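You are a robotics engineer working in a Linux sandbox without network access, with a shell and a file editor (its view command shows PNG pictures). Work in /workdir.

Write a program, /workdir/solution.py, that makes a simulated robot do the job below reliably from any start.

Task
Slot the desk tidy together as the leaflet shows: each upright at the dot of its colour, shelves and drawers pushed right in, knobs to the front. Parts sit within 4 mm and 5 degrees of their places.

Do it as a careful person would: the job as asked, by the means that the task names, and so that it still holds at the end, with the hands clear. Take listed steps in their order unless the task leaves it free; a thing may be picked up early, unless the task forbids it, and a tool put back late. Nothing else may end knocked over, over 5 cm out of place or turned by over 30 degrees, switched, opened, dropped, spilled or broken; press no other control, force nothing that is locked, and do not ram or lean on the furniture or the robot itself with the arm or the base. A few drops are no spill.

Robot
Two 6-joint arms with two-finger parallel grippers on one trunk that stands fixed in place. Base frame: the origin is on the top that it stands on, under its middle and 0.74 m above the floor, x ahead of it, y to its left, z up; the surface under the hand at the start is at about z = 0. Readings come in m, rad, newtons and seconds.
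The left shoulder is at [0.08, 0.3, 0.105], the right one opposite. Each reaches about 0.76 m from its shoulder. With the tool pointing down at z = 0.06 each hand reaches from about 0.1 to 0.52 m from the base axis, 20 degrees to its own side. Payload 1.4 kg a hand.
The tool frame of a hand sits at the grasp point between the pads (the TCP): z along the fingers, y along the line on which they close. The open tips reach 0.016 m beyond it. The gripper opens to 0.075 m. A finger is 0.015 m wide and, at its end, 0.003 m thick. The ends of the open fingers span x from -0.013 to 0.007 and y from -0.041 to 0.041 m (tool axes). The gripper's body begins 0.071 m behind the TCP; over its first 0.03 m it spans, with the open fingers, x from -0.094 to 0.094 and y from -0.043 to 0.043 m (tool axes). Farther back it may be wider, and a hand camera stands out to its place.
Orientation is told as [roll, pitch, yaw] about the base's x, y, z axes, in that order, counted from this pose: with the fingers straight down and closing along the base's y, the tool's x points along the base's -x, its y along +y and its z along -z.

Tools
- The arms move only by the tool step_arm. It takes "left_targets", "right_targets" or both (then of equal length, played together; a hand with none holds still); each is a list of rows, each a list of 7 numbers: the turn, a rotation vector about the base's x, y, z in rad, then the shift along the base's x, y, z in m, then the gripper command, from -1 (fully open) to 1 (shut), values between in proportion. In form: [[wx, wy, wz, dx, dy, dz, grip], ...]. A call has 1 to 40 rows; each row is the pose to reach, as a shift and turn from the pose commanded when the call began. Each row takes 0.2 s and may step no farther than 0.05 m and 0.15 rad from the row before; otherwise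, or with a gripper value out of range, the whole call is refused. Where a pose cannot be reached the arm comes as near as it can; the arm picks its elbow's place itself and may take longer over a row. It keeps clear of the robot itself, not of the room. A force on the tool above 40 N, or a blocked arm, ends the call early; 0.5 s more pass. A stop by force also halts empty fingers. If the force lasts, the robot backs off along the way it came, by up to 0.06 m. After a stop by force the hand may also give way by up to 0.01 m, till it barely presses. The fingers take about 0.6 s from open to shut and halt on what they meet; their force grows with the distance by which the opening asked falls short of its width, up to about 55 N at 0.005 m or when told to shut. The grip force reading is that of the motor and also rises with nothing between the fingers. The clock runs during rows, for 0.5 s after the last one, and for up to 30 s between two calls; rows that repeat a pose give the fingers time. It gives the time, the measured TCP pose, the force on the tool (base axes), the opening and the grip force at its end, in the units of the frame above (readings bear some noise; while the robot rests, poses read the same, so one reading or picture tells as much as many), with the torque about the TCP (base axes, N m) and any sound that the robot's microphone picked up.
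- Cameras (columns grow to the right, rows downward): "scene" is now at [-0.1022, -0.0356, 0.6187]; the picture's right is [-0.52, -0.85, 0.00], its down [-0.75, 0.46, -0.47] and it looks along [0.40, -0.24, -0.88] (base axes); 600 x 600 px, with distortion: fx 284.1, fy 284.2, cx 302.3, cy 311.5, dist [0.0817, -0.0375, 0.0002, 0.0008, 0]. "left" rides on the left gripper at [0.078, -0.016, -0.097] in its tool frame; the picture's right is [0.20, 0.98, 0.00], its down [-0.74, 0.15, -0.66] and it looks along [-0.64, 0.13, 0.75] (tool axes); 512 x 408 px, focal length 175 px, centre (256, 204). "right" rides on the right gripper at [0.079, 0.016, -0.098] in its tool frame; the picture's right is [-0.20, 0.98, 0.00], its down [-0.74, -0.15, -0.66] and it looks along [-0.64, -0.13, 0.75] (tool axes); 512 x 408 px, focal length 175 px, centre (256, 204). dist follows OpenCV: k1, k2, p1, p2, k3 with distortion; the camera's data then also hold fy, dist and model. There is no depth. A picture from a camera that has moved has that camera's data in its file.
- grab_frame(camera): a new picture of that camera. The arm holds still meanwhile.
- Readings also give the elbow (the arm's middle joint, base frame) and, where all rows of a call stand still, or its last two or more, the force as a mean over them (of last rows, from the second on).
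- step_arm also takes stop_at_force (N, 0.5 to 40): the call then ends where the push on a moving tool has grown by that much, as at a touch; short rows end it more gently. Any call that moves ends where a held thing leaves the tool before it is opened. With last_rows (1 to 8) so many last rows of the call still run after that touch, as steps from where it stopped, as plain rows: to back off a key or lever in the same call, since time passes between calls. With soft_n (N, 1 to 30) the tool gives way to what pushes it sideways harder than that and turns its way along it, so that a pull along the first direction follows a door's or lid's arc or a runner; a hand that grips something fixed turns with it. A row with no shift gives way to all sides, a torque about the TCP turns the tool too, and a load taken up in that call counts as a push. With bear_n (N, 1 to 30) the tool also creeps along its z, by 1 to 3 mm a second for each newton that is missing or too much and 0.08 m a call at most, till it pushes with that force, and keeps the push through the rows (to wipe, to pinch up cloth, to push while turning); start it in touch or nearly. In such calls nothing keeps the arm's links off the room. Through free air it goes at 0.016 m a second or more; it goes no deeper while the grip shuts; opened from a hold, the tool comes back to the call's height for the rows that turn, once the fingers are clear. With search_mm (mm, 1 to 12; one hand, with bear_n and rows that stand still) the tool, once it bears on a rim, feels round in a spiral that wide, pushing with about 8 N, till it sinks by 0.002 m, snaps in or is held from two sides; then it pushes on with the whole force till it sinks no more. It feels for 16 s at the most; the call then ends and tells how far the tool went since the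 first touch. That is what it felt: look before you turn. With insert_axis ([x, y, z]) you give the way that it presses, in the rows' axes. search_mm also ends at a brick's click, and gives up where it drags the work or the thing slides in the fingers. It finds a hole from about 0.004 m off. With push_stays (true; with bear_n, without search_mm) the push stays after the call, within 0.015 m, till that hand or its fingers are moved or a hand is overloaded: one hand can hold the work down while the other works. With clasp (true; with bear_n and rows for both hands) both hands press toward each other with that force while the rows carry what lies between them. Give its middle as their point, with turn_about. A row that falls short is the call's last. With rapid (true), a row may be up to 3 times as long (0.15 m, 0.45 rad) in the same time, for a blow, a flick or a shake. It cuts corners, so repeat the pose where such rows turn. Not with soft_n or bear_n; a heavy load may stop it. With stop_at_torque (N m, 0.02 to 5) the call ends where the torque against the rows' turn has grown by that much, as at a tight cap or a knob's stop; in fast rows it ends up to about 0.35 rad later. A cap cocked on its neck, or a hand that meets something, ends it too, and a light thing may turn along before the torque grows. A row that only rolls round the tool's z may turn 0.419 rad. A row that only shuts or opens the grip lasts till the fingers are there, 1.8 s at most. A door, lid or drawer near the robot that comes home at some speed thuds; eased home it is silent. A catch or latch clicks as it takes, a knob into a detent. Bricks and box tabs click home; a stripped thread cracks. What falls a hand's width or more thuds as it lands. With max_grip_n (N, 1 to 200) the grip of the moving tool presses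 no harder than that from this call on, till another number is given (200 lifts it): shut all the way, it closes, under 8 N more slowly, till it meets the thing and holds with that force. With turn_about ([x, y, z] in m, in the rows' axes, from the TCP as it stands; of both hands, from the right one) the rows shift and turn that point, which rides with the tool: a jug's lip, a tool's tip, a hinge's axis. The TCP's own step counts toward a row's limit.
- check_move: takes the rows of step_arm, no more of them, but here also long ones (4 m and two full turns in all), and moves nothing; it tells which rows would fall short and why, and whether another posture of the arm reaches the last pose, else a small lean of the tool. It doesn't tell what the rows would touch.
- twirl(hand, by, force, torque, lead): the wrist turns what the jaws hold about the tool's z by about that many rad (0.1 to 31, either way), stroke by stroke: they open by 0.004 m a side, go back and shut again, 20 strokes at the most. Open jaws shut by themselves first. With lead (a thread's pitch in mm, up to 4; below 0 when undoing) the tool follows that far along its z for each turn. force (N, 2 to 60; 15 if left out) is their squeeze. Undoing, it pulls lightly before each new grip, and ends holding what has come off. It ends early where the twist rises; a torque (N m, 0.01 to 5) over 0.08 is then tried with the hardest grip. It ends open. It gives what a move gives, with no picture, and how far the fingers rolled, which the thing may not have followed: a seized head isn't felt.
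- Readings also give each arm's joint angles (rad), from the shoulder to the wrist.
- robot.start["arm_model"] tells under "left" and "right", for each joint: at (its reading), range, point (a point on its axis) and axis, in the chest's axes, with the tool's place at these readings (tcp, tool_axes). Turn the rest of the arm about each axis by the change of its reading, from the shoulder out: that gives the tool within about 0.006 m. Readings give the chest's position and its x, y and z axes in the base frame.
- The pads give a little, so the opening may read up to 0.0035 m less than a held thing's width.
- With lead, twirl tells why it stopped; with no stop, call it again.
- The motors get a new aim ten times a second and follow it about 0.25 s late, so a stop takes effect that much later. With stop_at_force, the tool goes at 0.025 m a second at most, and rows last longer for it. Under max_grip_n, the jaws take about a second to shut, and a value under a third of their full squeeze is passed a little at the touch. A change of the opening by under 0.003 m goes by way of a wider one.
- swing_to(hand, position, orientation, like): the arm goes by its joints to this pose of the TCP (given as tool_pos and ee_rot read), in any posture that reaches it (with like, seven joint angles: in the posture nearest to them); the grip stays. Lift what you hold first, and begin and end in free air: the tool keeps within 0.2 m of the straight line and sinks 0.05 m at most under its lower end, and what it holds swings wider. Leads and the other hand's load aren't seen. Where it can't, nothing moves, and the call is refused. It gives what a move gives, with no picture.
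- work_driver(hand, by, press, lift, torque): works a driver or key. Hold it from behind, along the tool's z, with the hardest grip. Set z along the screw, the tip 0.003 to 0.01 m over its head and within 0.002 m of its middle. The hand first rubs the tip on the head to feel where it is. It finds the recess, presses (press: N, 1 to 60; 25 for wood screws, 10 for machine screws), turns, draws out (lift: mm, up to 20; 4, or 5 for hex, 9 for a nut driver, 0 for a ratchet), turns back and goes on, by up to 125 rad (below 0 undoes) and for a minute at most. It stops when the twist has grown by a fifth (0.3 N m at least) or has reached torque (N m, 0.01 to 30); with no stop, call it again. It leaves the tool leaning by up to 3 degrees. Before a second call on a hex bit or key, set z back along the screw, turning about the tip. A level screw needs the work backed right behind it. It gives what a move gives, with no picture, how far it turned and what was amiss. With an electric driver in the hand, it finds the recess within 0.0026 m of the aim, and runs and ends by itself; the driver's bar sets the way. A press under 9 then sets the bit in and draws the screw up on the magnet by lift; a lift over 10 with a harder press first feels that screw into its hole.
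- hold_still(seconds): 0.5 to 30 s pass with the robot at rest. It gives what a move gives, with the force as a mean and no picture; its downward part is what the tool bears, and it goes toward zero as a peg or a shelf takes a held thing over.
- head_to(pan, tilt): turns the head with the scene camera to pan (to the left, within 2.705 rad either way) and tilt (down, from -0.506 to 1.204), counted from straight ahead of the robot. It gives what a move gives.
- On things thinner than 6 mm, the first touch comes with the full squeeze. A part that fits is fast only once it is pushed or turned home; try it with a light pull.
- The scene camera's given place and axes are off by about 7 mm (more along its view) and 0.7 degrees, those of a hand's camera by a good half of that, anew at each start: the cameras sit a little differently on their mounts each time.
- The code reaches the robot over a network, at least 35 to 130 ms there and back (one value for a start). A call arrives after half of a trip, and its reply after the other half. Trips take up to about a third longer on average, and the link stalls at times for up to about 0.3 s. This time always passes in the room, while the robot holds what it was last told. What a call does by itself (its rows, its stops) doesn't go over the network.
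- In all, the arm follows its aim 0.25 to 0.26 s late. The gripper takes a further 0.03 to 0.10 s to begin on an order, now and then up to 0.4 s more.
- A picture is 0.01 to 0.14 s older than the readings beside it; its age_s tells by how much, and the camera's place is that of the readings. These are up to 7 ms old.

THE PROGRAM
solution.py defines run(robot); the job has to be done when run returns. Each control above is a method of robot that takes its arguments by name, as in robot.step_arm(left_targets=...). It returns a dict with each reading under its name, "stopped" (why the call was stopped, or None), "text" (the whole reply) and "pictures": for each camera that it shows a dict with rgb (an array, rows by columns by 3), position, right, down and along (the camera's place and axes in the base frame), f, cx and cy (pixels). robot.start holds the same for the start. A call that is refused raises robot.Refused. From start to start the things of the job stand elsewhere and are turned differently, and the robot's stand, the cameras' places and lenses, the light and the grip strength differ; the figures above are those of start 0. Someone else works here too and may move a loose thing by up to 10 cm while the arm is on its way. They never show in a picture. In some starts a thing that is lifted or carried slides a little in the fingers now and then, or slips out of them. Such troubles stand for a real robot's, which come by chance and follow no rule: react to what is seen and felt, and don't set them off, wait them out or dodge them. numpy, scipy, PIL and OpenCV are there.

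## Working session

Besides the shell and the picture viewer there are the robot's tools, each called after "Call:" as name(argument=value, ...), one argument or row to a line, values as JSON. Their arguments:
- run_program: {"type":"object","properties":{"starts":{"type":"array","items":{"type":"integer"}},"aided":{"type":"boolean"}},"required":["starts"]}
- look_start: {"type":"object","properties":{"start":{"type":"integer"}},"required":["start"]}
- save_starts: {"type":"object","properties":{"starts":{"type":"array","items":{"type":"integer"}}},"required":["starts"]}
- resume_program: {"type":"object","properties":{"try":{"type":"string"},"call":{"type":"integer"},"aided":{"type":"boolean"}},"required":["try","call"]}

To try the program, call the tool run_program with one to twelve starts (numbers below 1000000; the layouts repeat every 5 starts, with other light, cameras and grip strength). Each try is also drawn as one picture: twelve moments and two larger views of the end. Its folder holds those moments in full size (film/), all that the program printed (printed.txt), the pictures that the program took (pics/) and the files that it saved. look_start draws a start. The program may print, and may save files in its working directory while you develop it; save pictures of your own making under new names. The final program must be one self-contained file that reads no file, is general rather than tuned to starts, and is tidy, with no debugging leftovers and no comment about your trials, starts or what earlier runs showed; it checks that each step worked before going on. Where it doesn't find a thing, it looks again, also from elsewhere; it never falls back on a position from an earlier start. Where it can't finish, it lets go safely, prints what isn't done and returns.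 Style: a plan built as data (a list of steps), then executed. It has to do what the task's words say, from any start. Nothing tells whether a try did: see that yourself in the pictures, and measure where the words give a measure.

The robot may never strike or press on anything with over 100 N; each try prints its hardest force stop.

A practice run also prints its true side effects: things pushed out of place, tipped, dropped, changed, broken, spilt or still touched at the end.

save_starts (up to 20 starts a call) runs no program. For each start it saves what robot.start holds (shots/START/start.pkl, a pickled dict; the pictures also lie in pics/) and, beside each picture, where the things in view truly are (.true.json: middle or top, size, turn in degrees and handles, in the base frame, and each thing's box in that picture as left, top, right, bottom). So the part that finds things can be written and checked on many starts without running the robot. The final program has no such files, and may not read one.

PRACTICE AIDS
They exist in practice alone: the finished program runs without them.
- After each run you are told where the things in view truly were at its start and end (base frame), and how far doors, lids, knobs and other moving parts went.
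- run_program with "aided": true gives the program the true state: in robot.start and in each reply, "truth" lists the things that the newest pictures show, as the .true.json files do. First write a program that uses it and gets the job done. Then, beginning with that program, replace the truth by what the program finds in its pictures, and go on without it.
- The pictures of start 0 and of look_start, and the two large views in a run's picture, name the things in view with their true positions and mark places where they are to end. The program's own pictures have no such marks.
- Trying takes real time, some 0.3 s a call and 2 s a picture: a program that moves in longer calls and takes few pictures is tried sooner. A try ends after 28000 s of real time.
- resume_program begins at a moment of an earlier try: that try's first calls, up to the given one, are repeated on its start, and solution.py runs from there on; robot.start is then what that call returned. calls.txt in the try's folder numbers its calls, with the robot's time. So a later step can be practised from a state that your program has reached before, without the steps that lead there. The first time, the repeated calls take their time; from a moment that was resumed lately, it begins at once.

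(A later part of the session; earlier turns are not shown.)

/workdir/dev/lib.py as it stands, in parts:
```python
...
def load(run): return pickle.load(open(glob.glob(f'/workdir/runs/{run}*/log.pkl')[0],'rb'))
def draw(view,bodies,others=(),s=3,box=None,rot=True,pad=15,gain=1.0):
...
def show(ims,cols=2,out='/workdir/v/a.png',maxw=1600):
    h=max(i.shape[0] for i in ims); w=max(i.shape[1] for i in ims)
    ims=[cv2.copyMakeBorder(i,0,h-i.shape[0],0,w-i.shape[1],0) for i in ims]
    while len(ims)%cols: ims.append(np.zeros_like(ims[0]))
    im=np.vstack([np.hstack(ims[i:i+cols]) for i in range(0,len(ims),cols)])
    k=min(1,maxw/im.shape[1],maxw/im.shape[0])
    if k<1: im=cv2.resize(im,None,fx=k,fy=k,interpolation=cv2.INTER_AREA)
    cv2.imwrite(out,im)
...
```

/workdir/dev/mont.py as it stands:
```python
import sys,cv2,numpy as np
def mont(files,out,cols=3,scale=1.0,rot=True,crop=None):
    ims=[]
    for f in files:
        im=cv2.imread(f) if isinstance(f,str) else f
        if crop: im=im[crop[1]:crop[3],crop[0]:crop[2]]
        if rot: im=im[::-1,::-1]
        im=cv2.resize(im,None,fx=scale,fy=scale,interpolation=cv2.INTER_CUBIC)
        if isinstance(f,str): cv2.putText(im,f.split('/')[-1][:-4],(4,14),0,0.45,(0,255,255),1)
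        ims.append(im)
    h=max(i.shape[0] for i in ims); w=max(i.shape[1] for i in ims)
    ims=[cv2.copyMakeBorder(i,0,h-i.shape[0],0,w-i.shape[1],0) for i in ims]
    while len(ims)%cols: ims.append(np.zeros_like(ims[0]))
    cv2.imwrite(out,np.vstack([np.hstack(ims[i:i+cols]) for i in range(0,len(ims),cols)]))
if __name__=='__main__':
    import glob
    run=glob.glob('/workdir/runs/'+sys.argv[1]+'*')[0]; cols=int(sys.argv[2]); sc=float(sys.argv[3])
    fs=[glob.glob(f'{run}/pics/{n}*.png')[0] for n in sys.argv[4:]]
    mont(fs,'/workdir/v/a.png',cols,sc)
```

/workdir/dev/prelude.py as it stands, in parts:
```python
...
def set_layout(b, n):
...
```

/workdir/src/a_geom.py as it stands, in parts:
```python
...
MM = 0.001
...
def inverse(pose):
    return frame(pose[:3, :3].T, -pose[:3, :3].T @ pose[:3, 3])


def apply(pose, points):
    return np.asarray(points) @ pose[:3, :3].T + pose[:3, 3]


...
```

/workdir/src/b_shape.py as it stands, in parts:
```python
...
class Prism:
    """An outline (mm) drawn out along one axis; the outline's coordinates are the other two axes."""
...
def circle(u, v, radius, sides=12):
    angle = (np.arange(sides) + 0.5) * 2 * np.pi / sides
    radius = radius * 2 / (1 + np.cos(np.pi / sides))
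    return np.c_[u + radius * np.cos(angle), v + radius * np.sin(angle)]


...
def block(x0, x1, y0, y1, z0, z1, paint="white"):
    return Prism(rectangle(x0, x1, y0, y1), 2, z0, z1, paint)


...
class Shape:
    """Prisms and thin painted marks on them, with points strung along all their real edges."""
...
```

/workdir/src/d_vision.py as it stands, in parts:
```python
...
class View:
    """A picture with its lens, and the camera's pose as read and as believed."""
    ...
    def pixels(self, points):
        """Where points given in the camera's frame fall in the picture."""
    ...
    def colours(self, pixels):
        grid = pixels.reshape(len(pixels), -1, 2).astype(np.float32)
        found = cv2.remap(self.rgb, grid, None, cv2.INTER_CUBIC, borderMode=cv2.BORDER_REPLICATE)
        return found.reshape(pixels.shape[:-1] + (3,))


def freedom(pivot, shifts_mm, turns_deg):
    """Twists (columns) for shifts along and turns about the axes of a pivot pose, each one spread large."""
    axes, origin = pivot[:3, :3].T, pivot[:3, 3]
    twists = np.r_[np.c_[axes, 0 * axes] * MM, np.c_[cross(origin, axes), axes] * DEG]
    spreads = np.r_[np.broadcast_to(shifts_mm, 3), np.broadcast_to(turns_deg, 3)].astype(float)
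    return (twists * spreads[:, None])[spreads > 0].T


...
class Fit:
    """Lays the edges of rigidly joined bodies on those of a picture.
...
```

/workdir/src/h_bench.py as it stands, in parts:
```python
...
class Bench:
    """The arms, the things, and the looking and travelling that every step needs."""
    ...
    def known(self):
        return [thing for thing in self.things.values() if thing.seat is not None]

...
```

View /workdir/runs/013_start3/film.png

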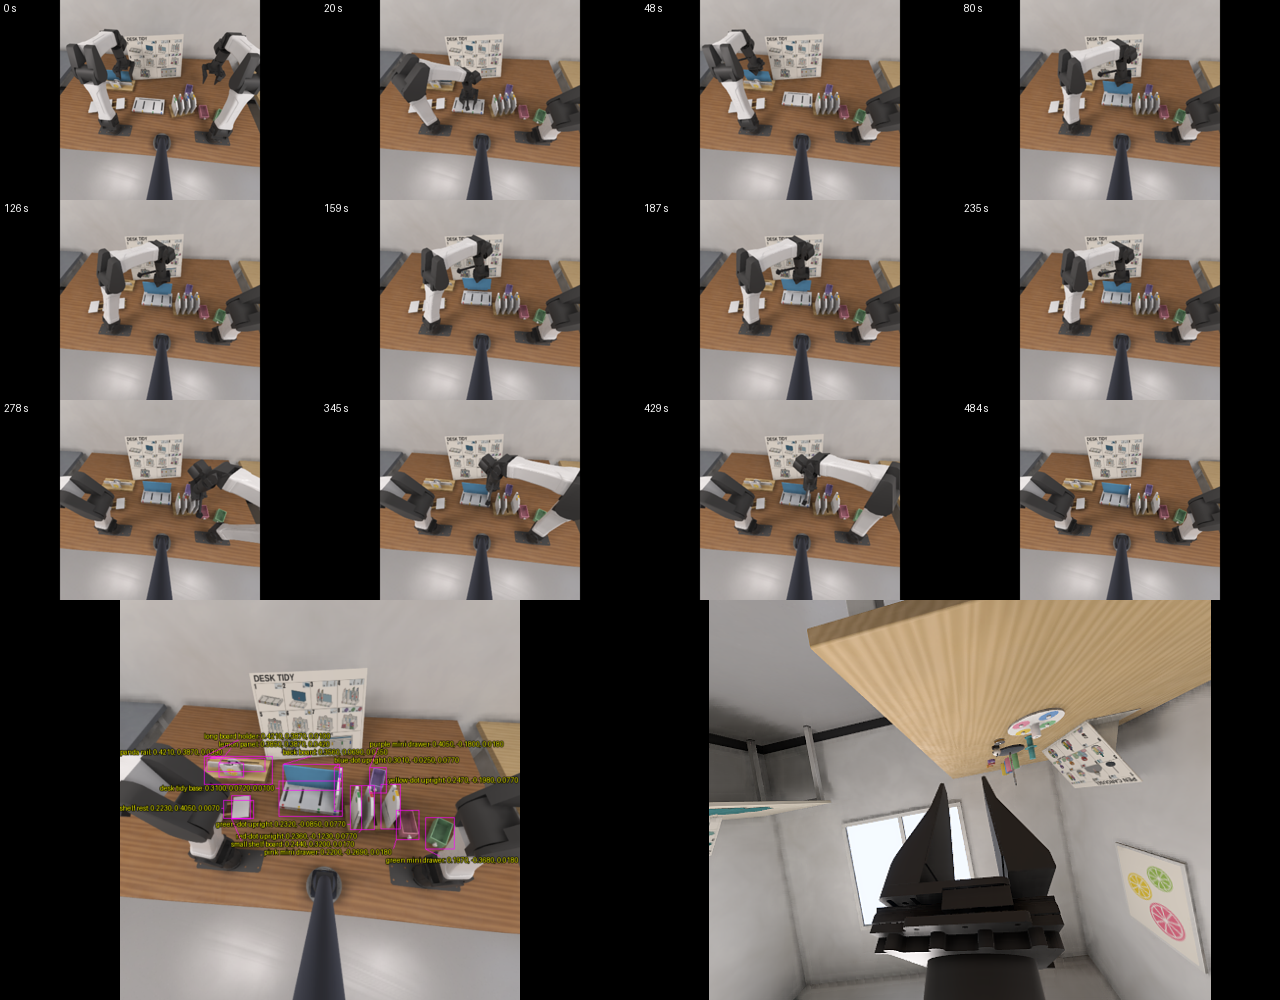

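```bash
cd /workdir; ls runs/004_start4/pics runs/005_start4/pics runs/006_start4/pics | tr '\n' ' ' | sed 's/\.json//g' | cut -c1-2500; cat dev/zoom.py
```

```text
runs/004_start4/pics: 000_left 000_left.png 000_right 000_right.png 000_scene 000_scene.png 002_left 002_left.png 004_left 004_left.png 006_left 006_left.png 009_left 009_left.png 011_left 011_left.png 013_left 013_left.png 015_left 015_left.png 018_left 018_left.png 020_left 020_left.png 022_left 022_left.png 024_left 024_left.png 027_left 027_left.png 029_left 029_left.png 031_left 031_left.png 034_left 034_left.png 036_left 036_left.png 038_left 038_left.png 041_left 041_left.png  runs/005_start4/pics: 000_left 000_left.png 000_right 000_right.png 000_scene 000_scene.png  runs/006_start4/pics: 000_left 000_left.png 000_right 000_right.png 000_scene 000_scene.png 003_left 003_left.png 006_left 006_left.png 008_left 008_left.png 010_left 010_left.png 012_left 012_left.png 015_left 015_left.png 017_left 017_left.png 019_left 019_left.png 021_left 021_left.png 024_left 024_left.png 026_left 026_left.png 029_left 029_left.png 031_left 031_left.png 033_left 033_left.png 036_left 036_left.png 040_left 040_left.png 042_left 042_left.png 044_left 044_left.png 048_left 048_left.png 051_left 051_left.png 053_left 053_left.png 057_right 057_right.png 059_right 059_right.png 061_right 061_right.png 064_right 064_right.png 066_right 066_right.png 067_scene 067_scene.png 
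import cv2,numpy as np
def zoom(im,box,s,grid=10,rot=False,gain=1.0):
    """crop with pixel-coordinate ticks (pixel centres are integers)"""
    if isinstance(im,str): im=cv2.imread(im)
    x0,y0,x1,y1=box
    c=cv2.resize(im[y0:y1,x0:x1],None,fx=s,fy=s,interpolation=cv2.INTER_CUBIC)
    c=np.clip(c*gain,0,255).astype(np.uint8)
    for x in range((x0+grid-1)//grid*grid,x1,grid):
        X=int((x-x0+.5)*s); cv2.line(c,(X,0),(X,6),(0,0,255),1)
        if x%(2*grid)==0: cv2.putText(c,str(x),(X-10,17),0,0.35,(0,0,255),1)
    for y in range((y0+grid-1)//grid*grid,y1,grid):
        Y=int((y-y0+.5)*s); cv2.line(c,(0,Y),(6,Y),(0,0,255),1)
        if y%(2*grid)==0: cv2.putText(c,str(y),(8,Y+4),0,0.35,(0,0,255),1)
    return c
def quad(im,P,it=3,w=4):
    """refine a quadrilateral on the strongest edges"""
    g=cv2.GaussianBlur(im.astype(np.float32),(0,0),0.7); P=np.array(P,float)
    for _ in range(it):
        Ls=[]
        for a,b in zip(P,np.roll(P,-1,0)):
            t=np.linspace(.08,.92,40)[:,None]; p=a+(b-a)*t; d=(b-a)/np.linalg.norm(b-a); n=np.array([-d[1],d[0]])
            o=np.arange(-w,w+.01,.125); S=(p[:,None]+o[None,:,None]*n).astype(np.float32)
            v=cv2.remap(g,S[...,0],S[...,1],cv2.INTER_CUBIC); e=np.linalg.norm(v[:,8:]-v[:,:-8],axis=2)
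            q=p+o[4:-4][e.argmax(1)][:,None]*n
            vx,vy,x,y=cv2.fitLine(q.astype(np.float32),cv2.DIST_WELSCH,0.5,.01,.01).ravel()
            Ls.append(np.cross([x,y,1],[x+vx,y+vy,1]))
        P=np.array([np.cross(Ls[i-1],Ls[i]) for i in range(len(P))]); P=P[:,:2]/P[:,2:]
    return P
def ticks(c,x0,y0,s,step=10,flipy=True):
    h,w=c.shape[:2]
    for k in range(-300,300,1):
        X=int(round((k-x0)*s)); Y=int(round((y0-k)*s))
        L=10 if k%step==0 else 6 if k%5==0 else 3
        if 0<=X<w:
            cv2.line(c,(X,0),(X,L),(0,0,255),1)
            if k%step==0: cv2.putText(c,str(k),(X-10,22),0,0.35,(0,0,255),1)
        if 0<=Y<h:
            cv2.line(c,(0,Y),(L,Y),(0,0,255),1)
            if k%step==0: cv2.putText(c,str(k),(12,Y+4),0,0.35,(0,0,255),1)
    return c
```

```bash
cd /workdir; cat > dev/m10.py <<'E'
import sys,pickle,cv2,numpy as np
sys.path.insert(0,'/workdir/dev')
from mont import mont
ims=[]
for n in (0,2,3,4,6,7,8,9,11,12,13,14,16,17,18,19):
    s=pickle.load(open(f'/workdir/shots/{n}/start.pkl','rb')); p=s['pictures']['scene']
    im=p['rgb'][120:460,:,::-1].copy(); cv2.putText(im,str(n),(4,20),0,0.7,(0,0,255),2); ims.append(im)
    print(n,np.round(p['position'],3),np.round(p['along'],2),round(p['f']),s.get('head pan, tilt'),np.round(s['left_tool_pos'],2),np.round(s['right_tool_pos'],2))
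mont(ims,'/workdir/v/a.png',3,0.9,rot=False)
print(s.keys())
E
python3 dev/m10.py
```

```text
0 [-0.102 -0.036  0.619] [ 0.4  -0.24 -0.88] 284 [-0.552, 1.086] [0.4  0.29 0.12] [ 0.16 -0.54  0.12]
2 [-0.082  0.003  0.629] [ 0.58  0.02 -0.81] 299 [0.04, 0.946] [0.4  0.29 0.12] [ 0.4  -0.3   0.12]
3 [-0.089  0.006  0.622] [ 0.51  0.04 -0.86] 284 [0.079, 1.037] [0.4  0.29 0.12] [ 0.4  -0.29  0.12]
4 [-0.083  0.006  0.629] [ 0.58  0.05 -0.81] 284 [0.084, 0.948] [0.4  0.29 0.13] [ 0.4  -0.3   0.13]
6 [-0.093  0.005  0.618] [ 0.45  0.03 -0.89] 296 [0.075, 1.1] [0.4  0.29 0.14] [ 0.4  -0.29  0.13]
7 [-0.08   0.007  0.632] [ 0.61  0.05 -0.79] 296 [0.089, 0.908] [0.4  0.29 0.12] [ 0.4  -0.29  0.12]
8 [-0.086  0.006  0.624] [ 0.53  0.04 -0.84] 281 [0.08, 1.004] [0.4  0.29 0.12] [ 0.4  -0.29  0.12]
9 [-0.088  0.008  0.623] [ 0.51  0.06 -0.86] 308 [0.115, 1.03] [0.4  0.29 0.13] [ 0.4  -0.3   0.13]
11 [-0.086  0.008  0.625] [ 0.54  0.06 -0.84] 279 [0.11, 0.998] [0.4  0.29 0.15] [ 0.4  -0.29  0.13]
12 [-0.076  0.004  0.638] [ 0.67  0.04 -0.74] 281 [0.052, 0.838] [0.4  0.29 0.12] [ 0.4  -0.3   0.12]
13 [-0.083  0.009  0.629] [ 0.58  0.07 -0.81] 288 [0.112, 0.944] [0.4  0.29 0.12] [ 0.4  -0.29  0.12]
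14 [-0.093  0.006  0.618] [ 0.46  0.04 -0.89] 313 [0.091, 1.094] [0.4  0.29 0.13] [ 0.4  -0.3   0.13]
16 [-0.082  0.008  0.63 ] [ 0.59  0.06 -0.81] 281 [0.098, 0.939] [0.4  0.29 0.14] [ 0.4  -0.29  0.13]
17 [-0.089  0.003  0.622] [ 0.51  0.02 -0.86] 284 [0.045, 1.04] [0.4  0.29 0.12] [ 0.4  -0.29  0.12]
18 [-0.086  0.008  0.625] [ 0.54  0.06 -0.84] 316 [0.113, 0.998] [0.4  0.29 0.12] [ 0.4  -0.29  0.12]
19 [-0.092  0.004  0.619] [ 0.47  0.03 -0.88] 288 [0.061, 1.082] [0.4  0.29 0.13] [ 0.4  -0.3   0.13]
dict_keys(['stopped', 'text', 't', 'left_tool_pos', 'left_ee_rot', 'left_contact_force', 'left_torque', 'left_opening', 'left_grip_force', 'left_joint angles', 'left_elbow', 'right_tool_pos', 'right_ee_rot', 'right_contact_force', 'right_torque', 'right_opening', 'right_grip_force', 'right_joint angles', 'right_elbow', 'chest position', 'chest axes', 'head pan, tilt', 'pictures', 'arm_model'])
```

View /workdir/v/a.png

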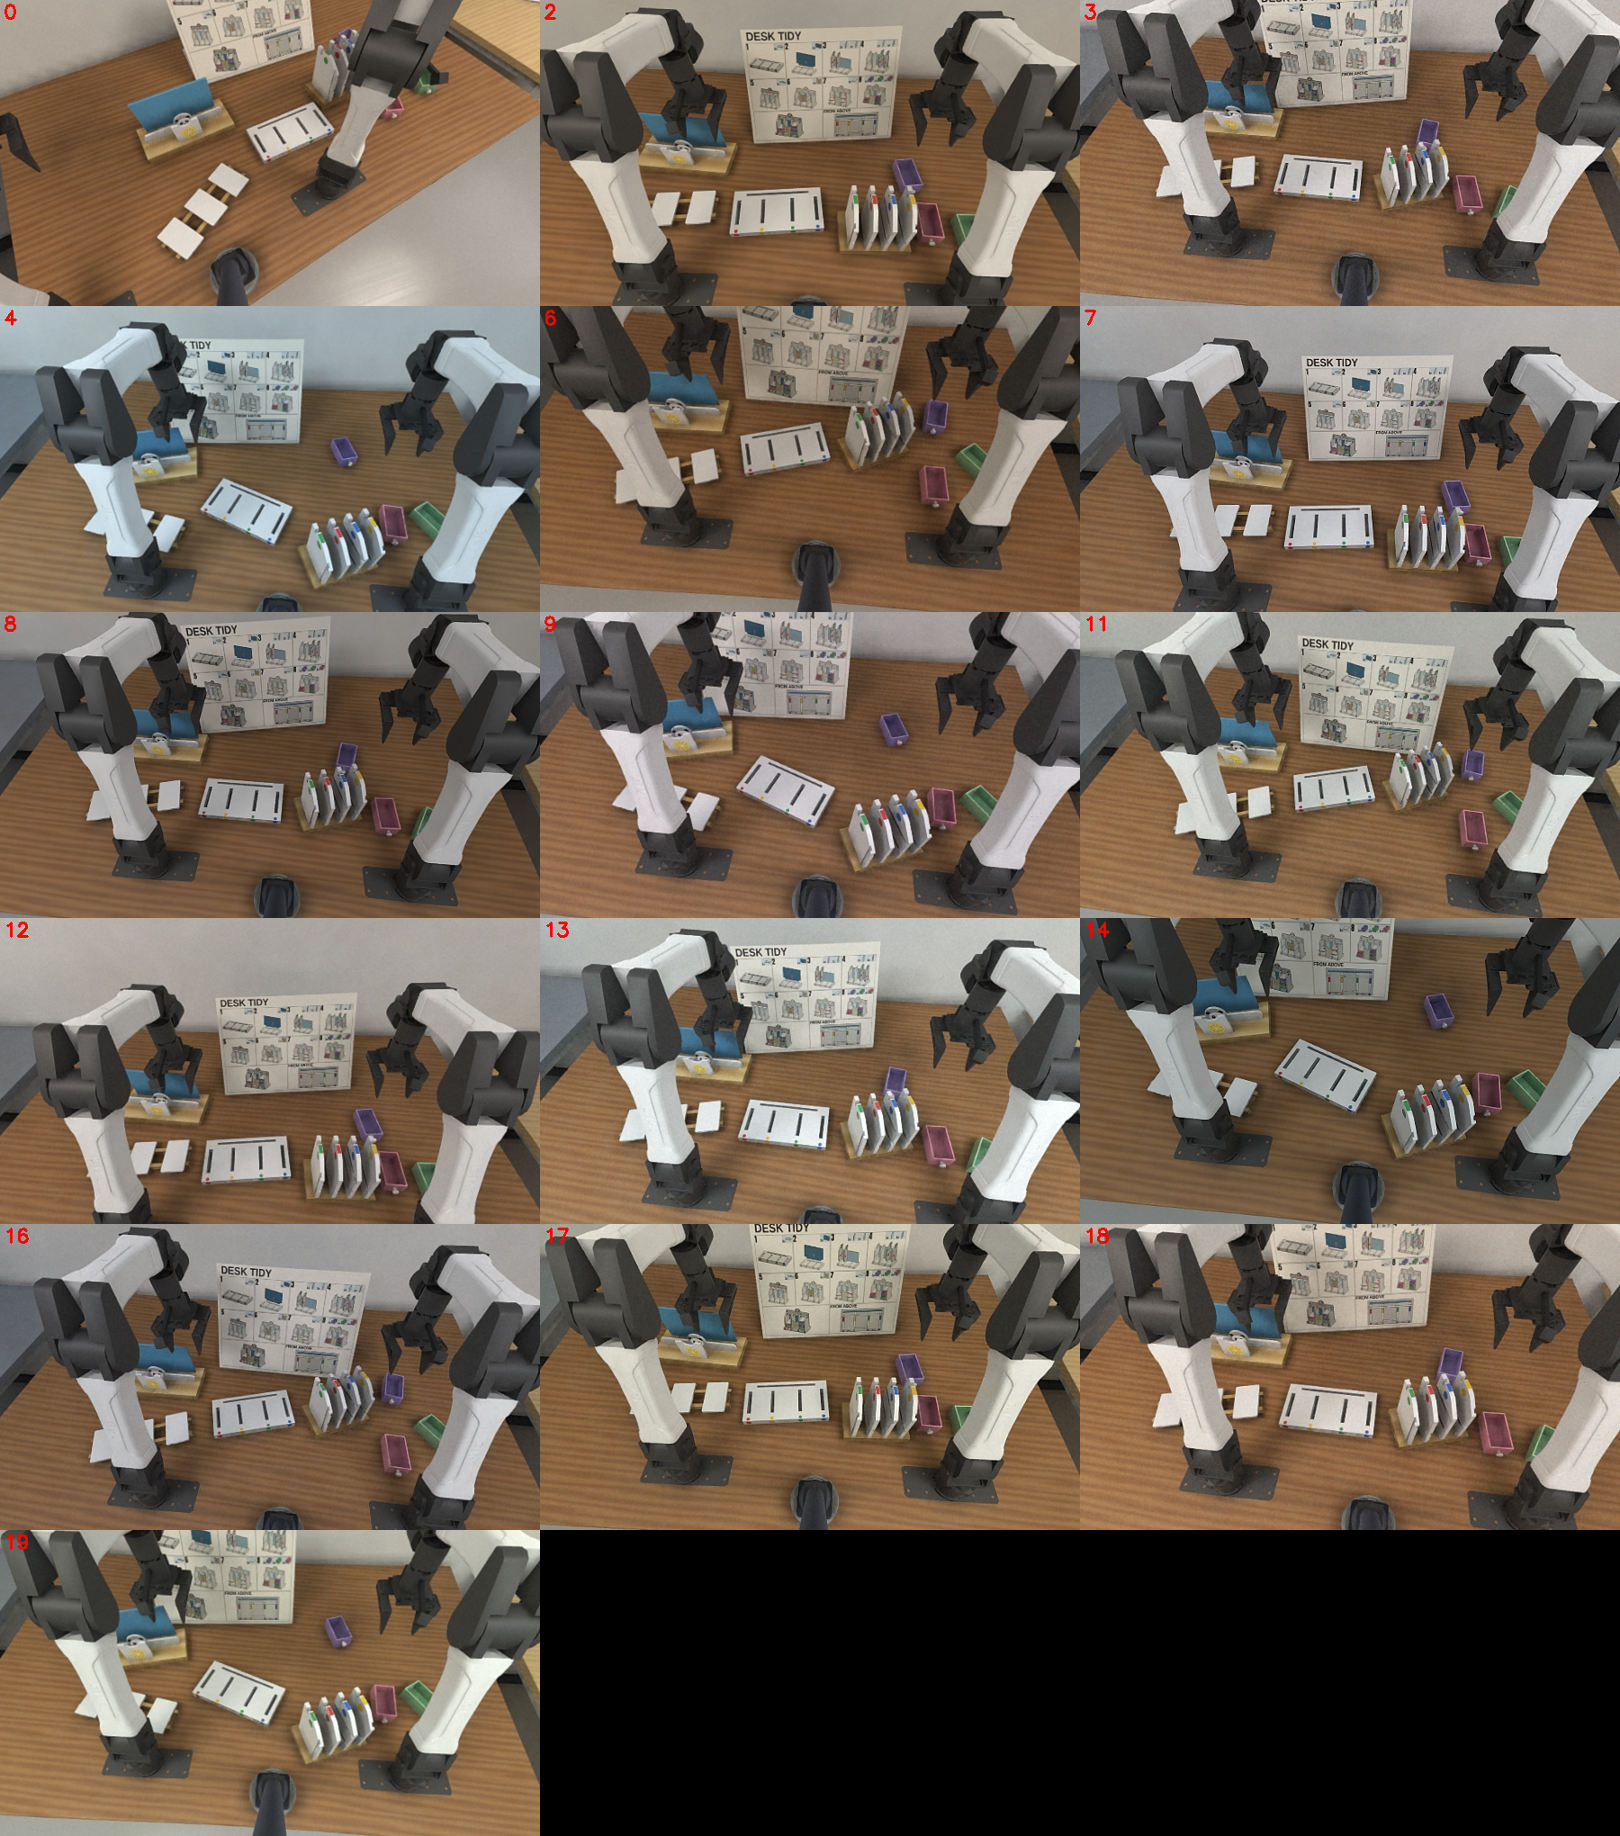

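```bash
cd /workdir; cat runs/006_start4/pics/044_left.json; echo; python3 dev/mont.py 006 3 1.1 040 042 044 057 059 061 048 051 053
```

```text
{"position": [0.1851, 0.3726, 0.1877], "right": [-0.0314, 0.9992, 0.0266], "down": [0.8498, 0.0126, 0.527], "along": [0.5261, 0.0392, -0.8495], "f": 174.9, "cx": 256.0, "cy": 204.0, "age_s": 0.041}
```

View /workdir/v/a.png

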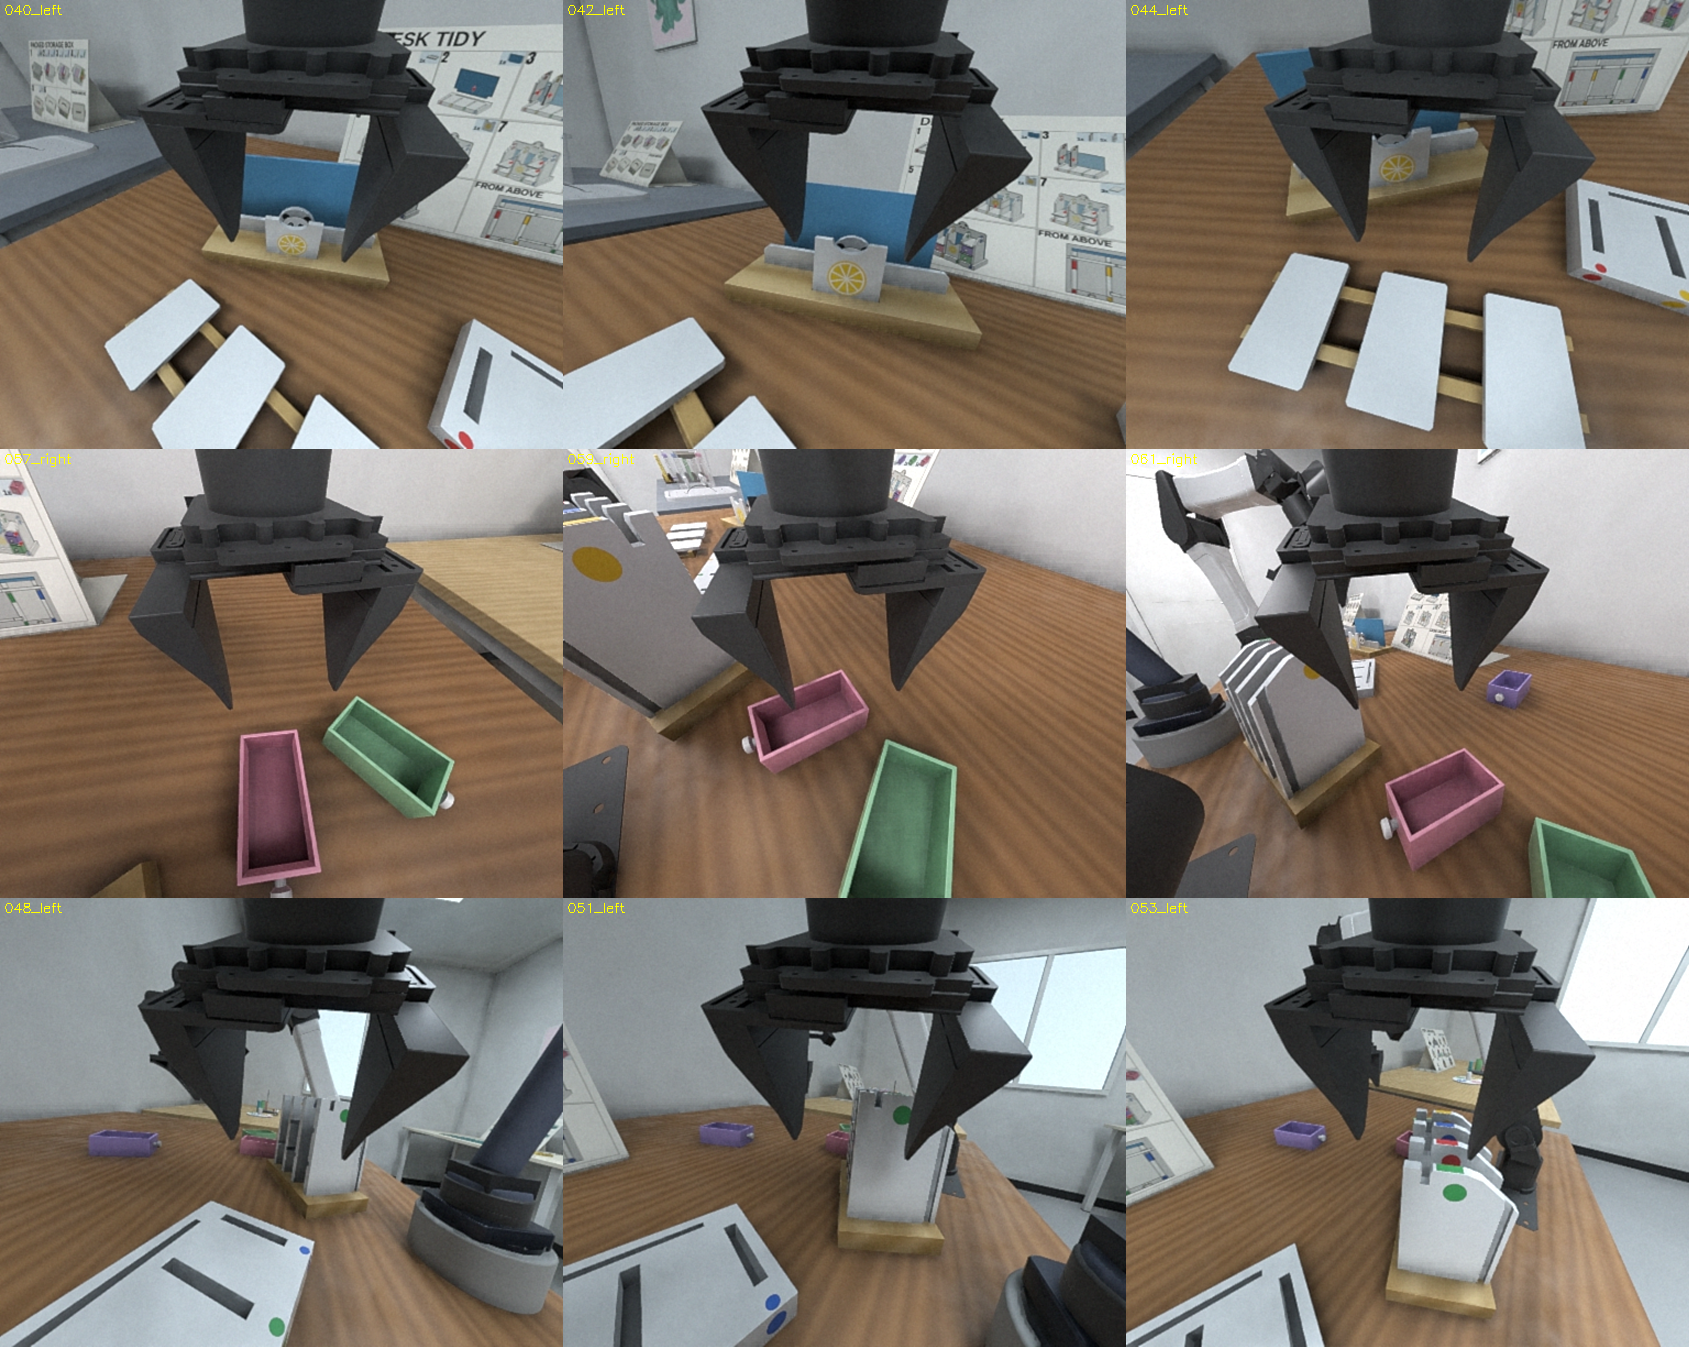

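```bash
cd /workdir; cat >> dev/lib.py <<'E'
import json
def picture(path):
    p=json.load(open(path[:-4]+'.json')); p['rgb']=cv2.imread(path)[...,::-1].copy(); return p
def bench(n):
    b=Bench(FakeRobot); set_layout(b,n); return b
E
cat > dev/m11.py <<'E'
exec(open('/workdir/dev/lib.py').read())
b=bench(4); T=b.things; ims=[]
for f,root,box,s in (('044_left','shelf rest',None,4),('057_right','pink drawer',None,4),('059_right','pink drawer',None,4),('061_right','pink drawer',None,4),('057_right','mint drawer',None,4),('042_left','long holder',None,4)):
    v=View(picture(f'/workdir/runs/006_start4/pics/{f}.png')); r=T[root]
    bodies=[t.body for t in b.known() if t.root is r]
    fit=Fit(v,bodies,freedom(r.pose,(10,10,8),(2,2,3)),reach=24)
    bodies=[(s_,fit.motion@p) for s_,p in bodies]
    fit=Fit(v,bodies,freedom(r.pose,(3,3,3),(1,1,1)),reach=6)
    bodies=[(s_,fit.motion@p) for s_,p in bodies]
    print(f,root,fit.quality,fit.count)
    ims.append(draw(v,bodies,s=s))
    if root=='shelf rest':
        # orthorectify top of the shelves
        P=bodies[0][1]; g=np.stack(np.meshgrid(np.arange(-130,130,.2),np.arange(55,-55,-.2),[20.]),-1)[:,:,0]*MM
        o=v.colours(v.pixels(apply(inverse(v.pose)@P,g)))
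        cv2.imwrite('/workdir/v/b.png',np.clip(o[...,::-1],0,255).astype(np.uint8))
show([ims[0],ims[5]],1,'/workdir/v/a.png'); show(ims[1:5],2,'/workdir/v/c.png')
E
python3 dev/m11.py
```

```text
044_left shelf rest 0.8696978596454321 584
057_right pink drawer 0.8070436671204977 246
059_right pink drawer 0.6771823241092846 290
061_right pink drawer 0.5660259853366093 339
057_right mint drawer 0.7270491264002727 280
042_left long holder 0.6588551863599554 688
```

View /workdir/v/a.png

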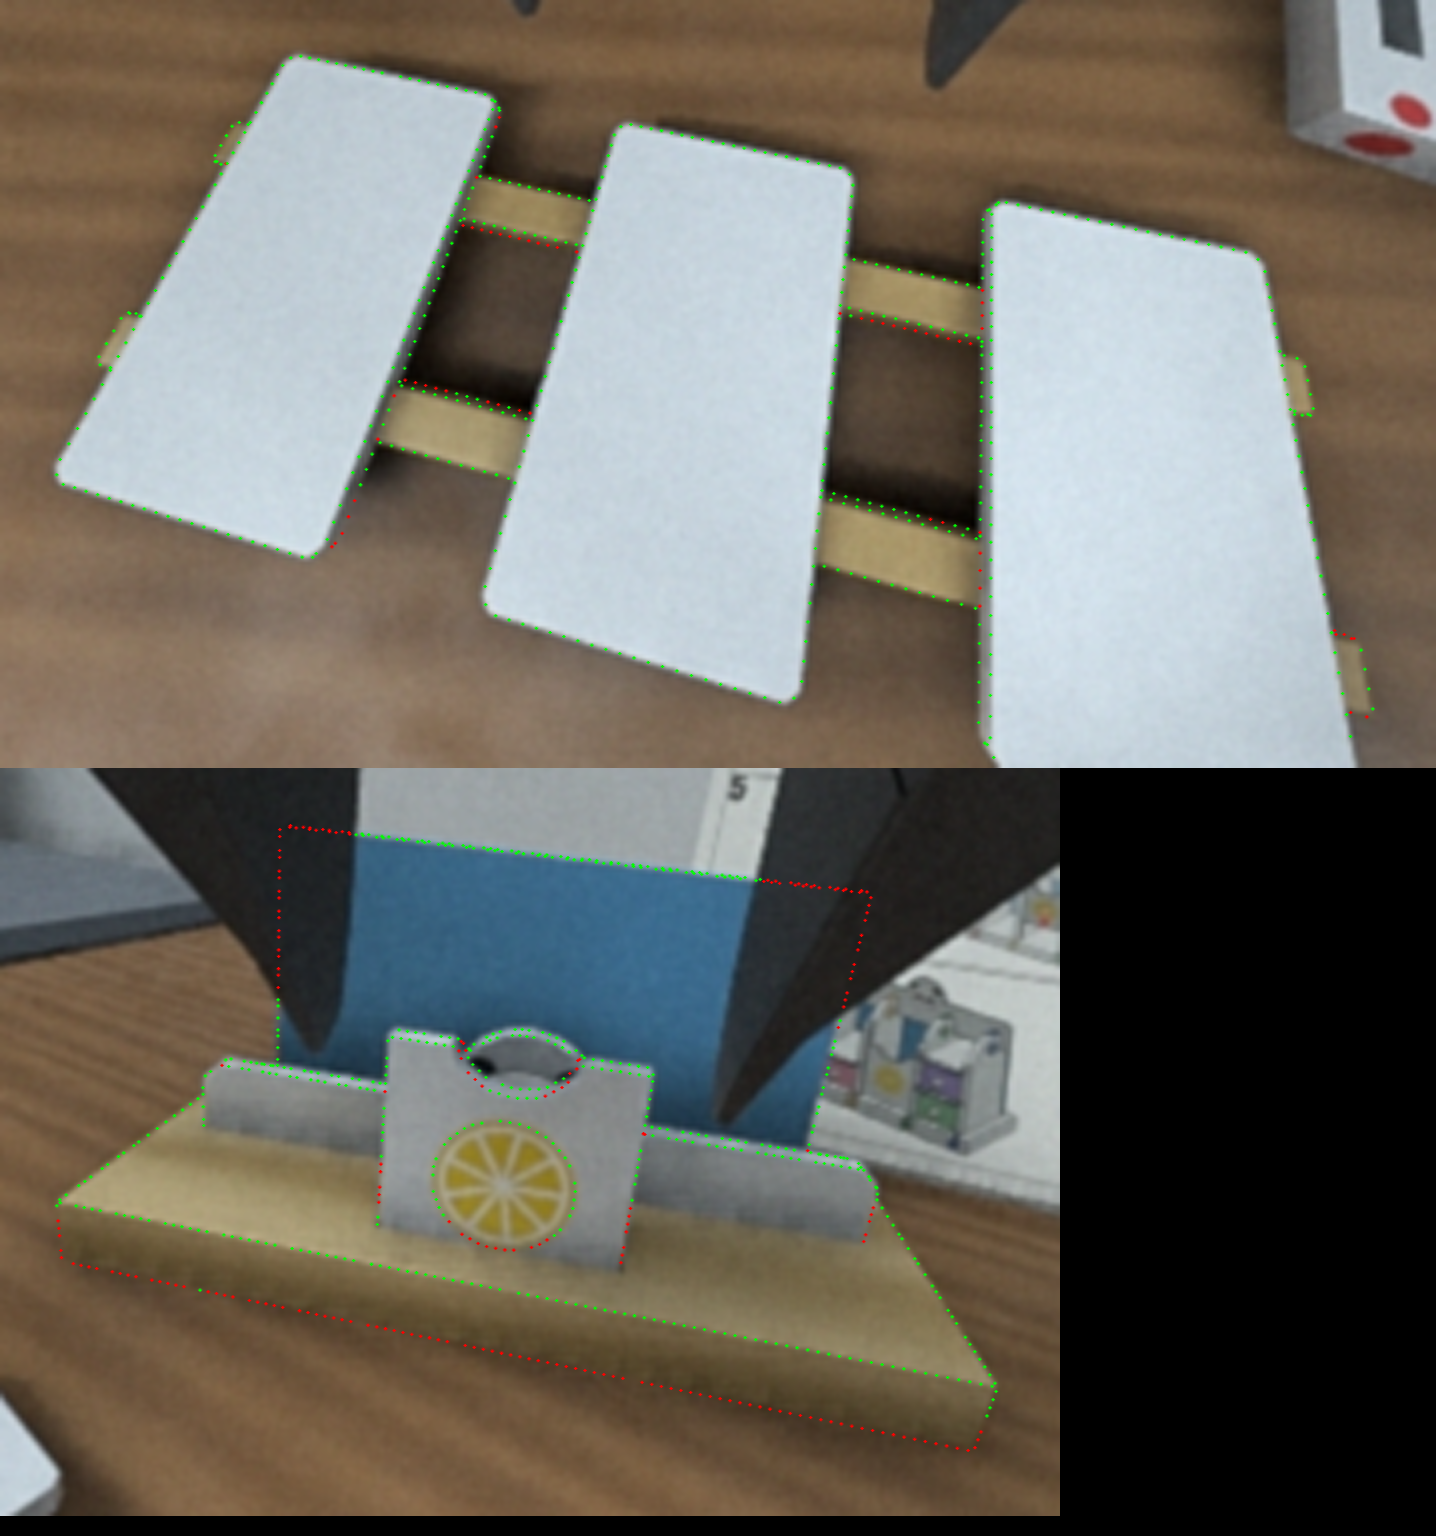

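View /workdir/v/c.png

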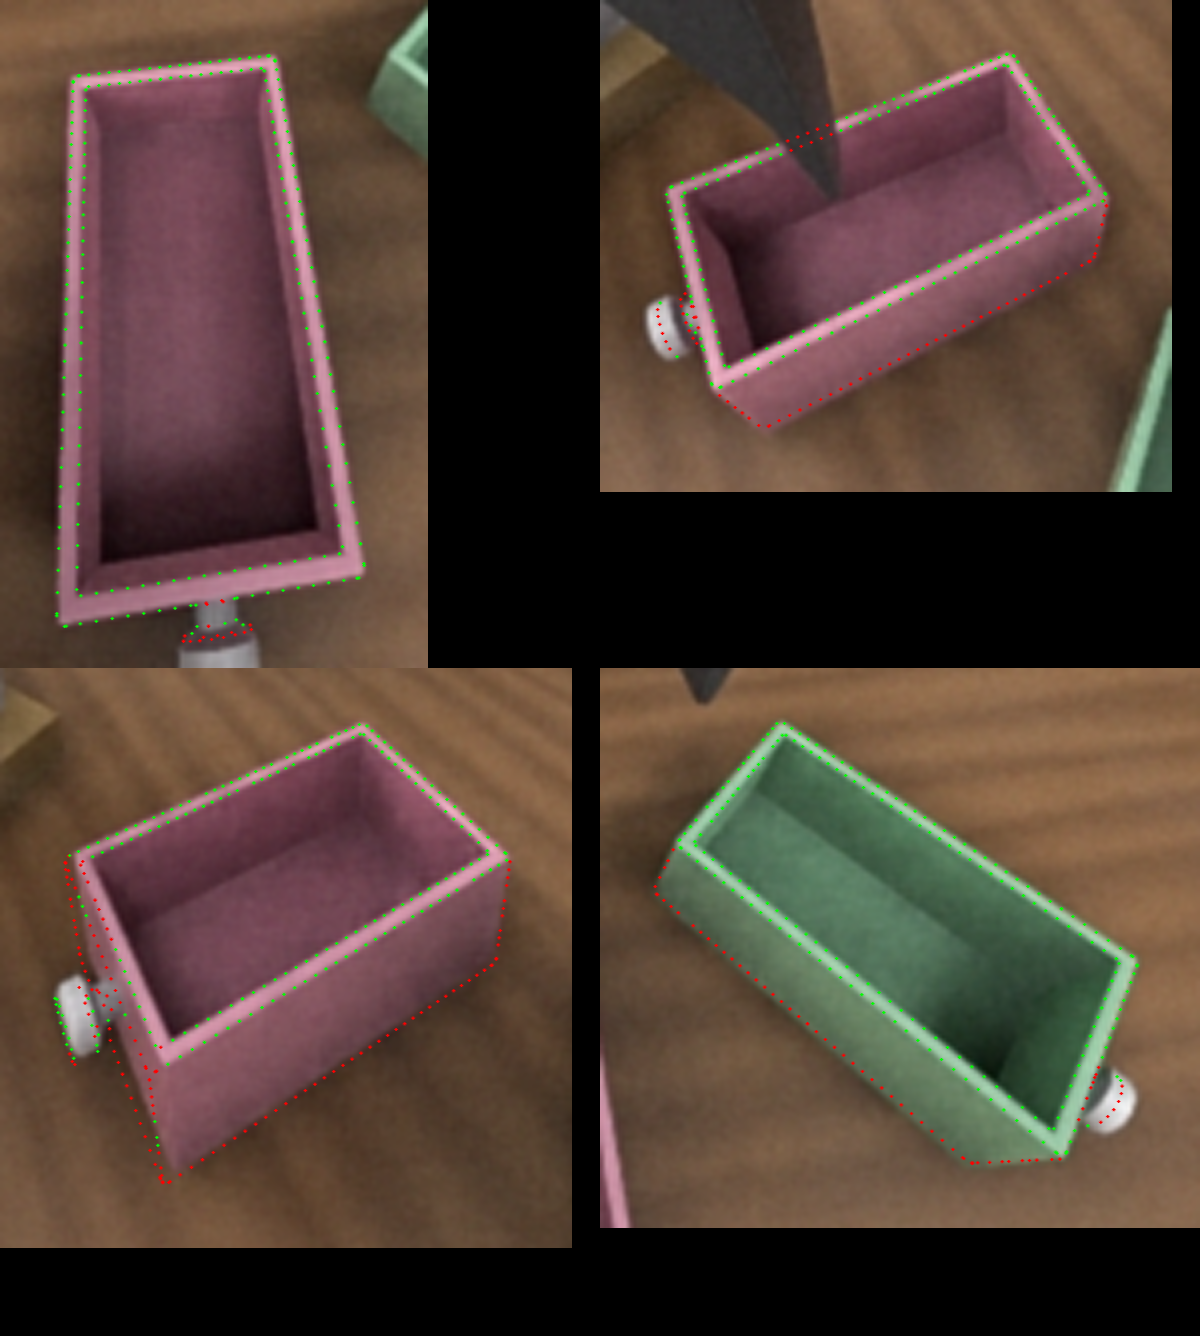

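View /workdir/v/b.png

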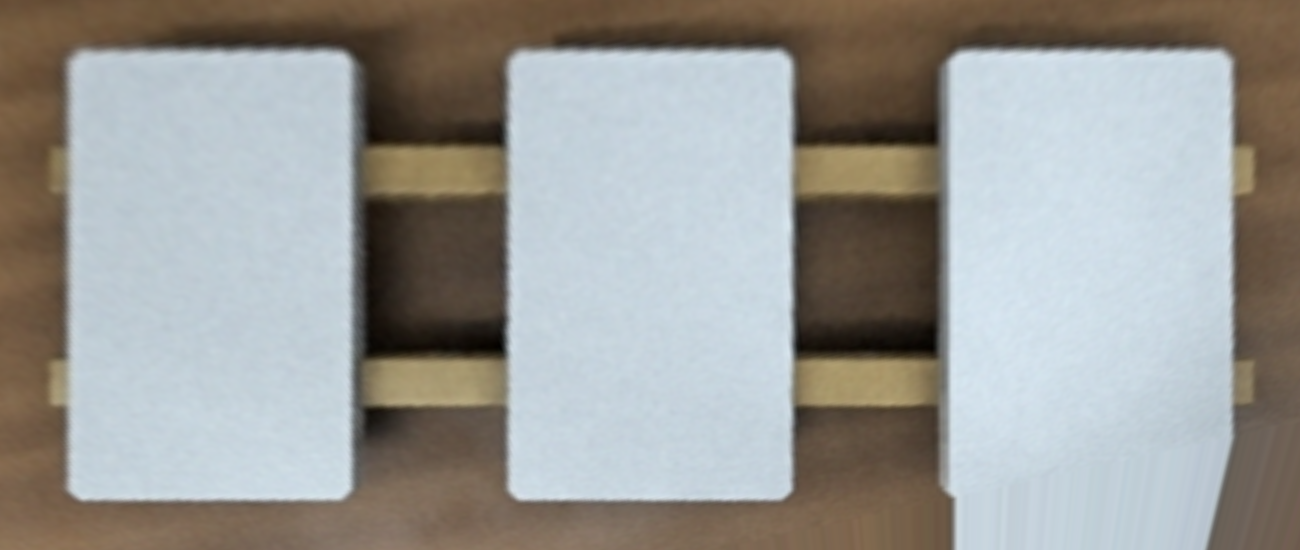

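```bash
cd /workdir; cat > dev/m12.py <<'E'
exec(open('/workdir/dev/lib.py').read())
b=bench(4); T=b.things
def dshape(paint,L,w=3,kz=17.5,kr=6.5,kt=5):
    h=L/2; e=100-h
    solids = [block(-24.5, 24.5, -h, h, 0, 3, paint), Prism(circle(0, kz, kr, 10), 1, -e, -e+kt), Prism(circle(0, kz, 3.5, 8), 1, -e+kt, -h)]
    for side in (-1, 1):
        solids += [block(*sorted(((24.5-w) * side, 24.5 * side)), -h, h, 0, 35, paint), block(-24.5, 24.5, *sorted(((h-w) * side, h * side)), 0, 35, paint)]
    return Shape(solids)
V=[(View(picture(f'/workdir/runs/006_start4/pics/{f}.png')),root) for f,root in (('057_right','pink drawer'),('059_right','pink drawer'),('061_right','pink drawer'),('057_right','mint drawer'))]
P=[]
for v,root in V:
    r=T[root]; fit=Fit(v,[(dshape(root.split()[0],87),r.pose)],freedom(r.pose,(10,10,8),(2,2,3)),reach=24); P.append(fit.motion@r.pose)
def q(*a,**k):
    out=[];ims=[]
    for (v,root),p in zip(V,P):
        s=dshape(root.split()[0],*a,**k); f=Fit(v,[(s,p)],freedom(p,(3,3,3),(1,1,1)),reach=5); out.append(f.quality); ims.append(draw(v,[(s,f.motion@p)],s=4))
    return np.round(out,3),round(np.mean(out),3),ims
for L in (84,85,86,87,88,89,90): print(L,q(L)[:2])
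for w in (2,2.5,3,3.5): print('w',w,q(88,w)[:2])
for kz in (14,16,17.5,19,21): print('kz',kz,q(88,kz=kz)[:2])
for kr in (5.5,6,6.5,7,7.5): print('kr',kr,q(88,kr=kr)[:2])
for kt in (4,5,6): print('kt',kt,q(88,kt=kt)[:2])
show(q(88)[2],2)
E
python3 dev/m12.py
```

```text
84 (array([0.79, 0.62, 0.6 , 0.65]), np.float64(0.665))
85 (array([0.73, 0.63, 0.6 , 0.68]), np.float64(0.662))
86 (array([0.81, 0.65, 0.61, 0.69]), np.float64(0.689))
87 (array([0.88, 0.68, 0.64, 0.72]), np.float64(0.727))
88 (array([0.9 , 0.7 , 0.67, 0.75]), np.float64(0.753))
89 (array([0.85, 0.68, 0.67, 0.72]), np.float64(0.732))
90 (array([0.81, 0.67, 0.63, 0.72]), np.float64(0.708))
w 2 (array([0.67, 0.58, 0.54, 0.59]), np.float64(0.598))
w 2.5 (array([0.85, 0.68, 0.63, 0.71]), np.float64(0.717))
w 3 (array([0.9 , 0.7 , 0.67, 0.75]), np.float64(0.753))
w 3.5 (array([0.74, 0.66, 0.62, 0.7 ]), np.float64(0.681))
kz 14 (array([0.88, 0.69, 0.65, 0.73]), np.float64(0.736))
kz 16 (array([0.89, 0.7 , 0.66, 0.73]), np.float64(0.745))
kz 17.5 (array([0.9 , 0.7 , 0.67, 0.75]), np.float64(0.753))
kz 19 (array([0.89, 0.71, 0.68, 0.74]), np.float64(0.754))
kz 21 (array([0.88, 0.69, 0.67, 0.71]), np.float64(0.737))
kr 5.5 (array([0.89, 0.7 , 0.66, 0.75]), np.float64(0.752))
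kr 6 (array([0.89, 0.71, 0.67, 0.75]), np.float64(0.753))
kr 6.5 (array([0.9 , 0.7 , 0.67, 0.75]), np.float64(0.753))
kr 7 (array([0.9 , 0.7 , 0.66, 0.75]), np.float64(0.752))
kr 7.5 (array([0.89, 0.7 , 0.66, 0.75]), np.float64(0.749))
kt 4 (array([0.86, 0.69, 0.65, 0.74]), np.float64(0.736))
kt 5 (array([0.9 , 0.7 , 0.67, 0.75]), np.float64(0.753))
kt 6 (array([0.88, 0.7 , 0.66, 0.74]), np.float64(0.747))
```

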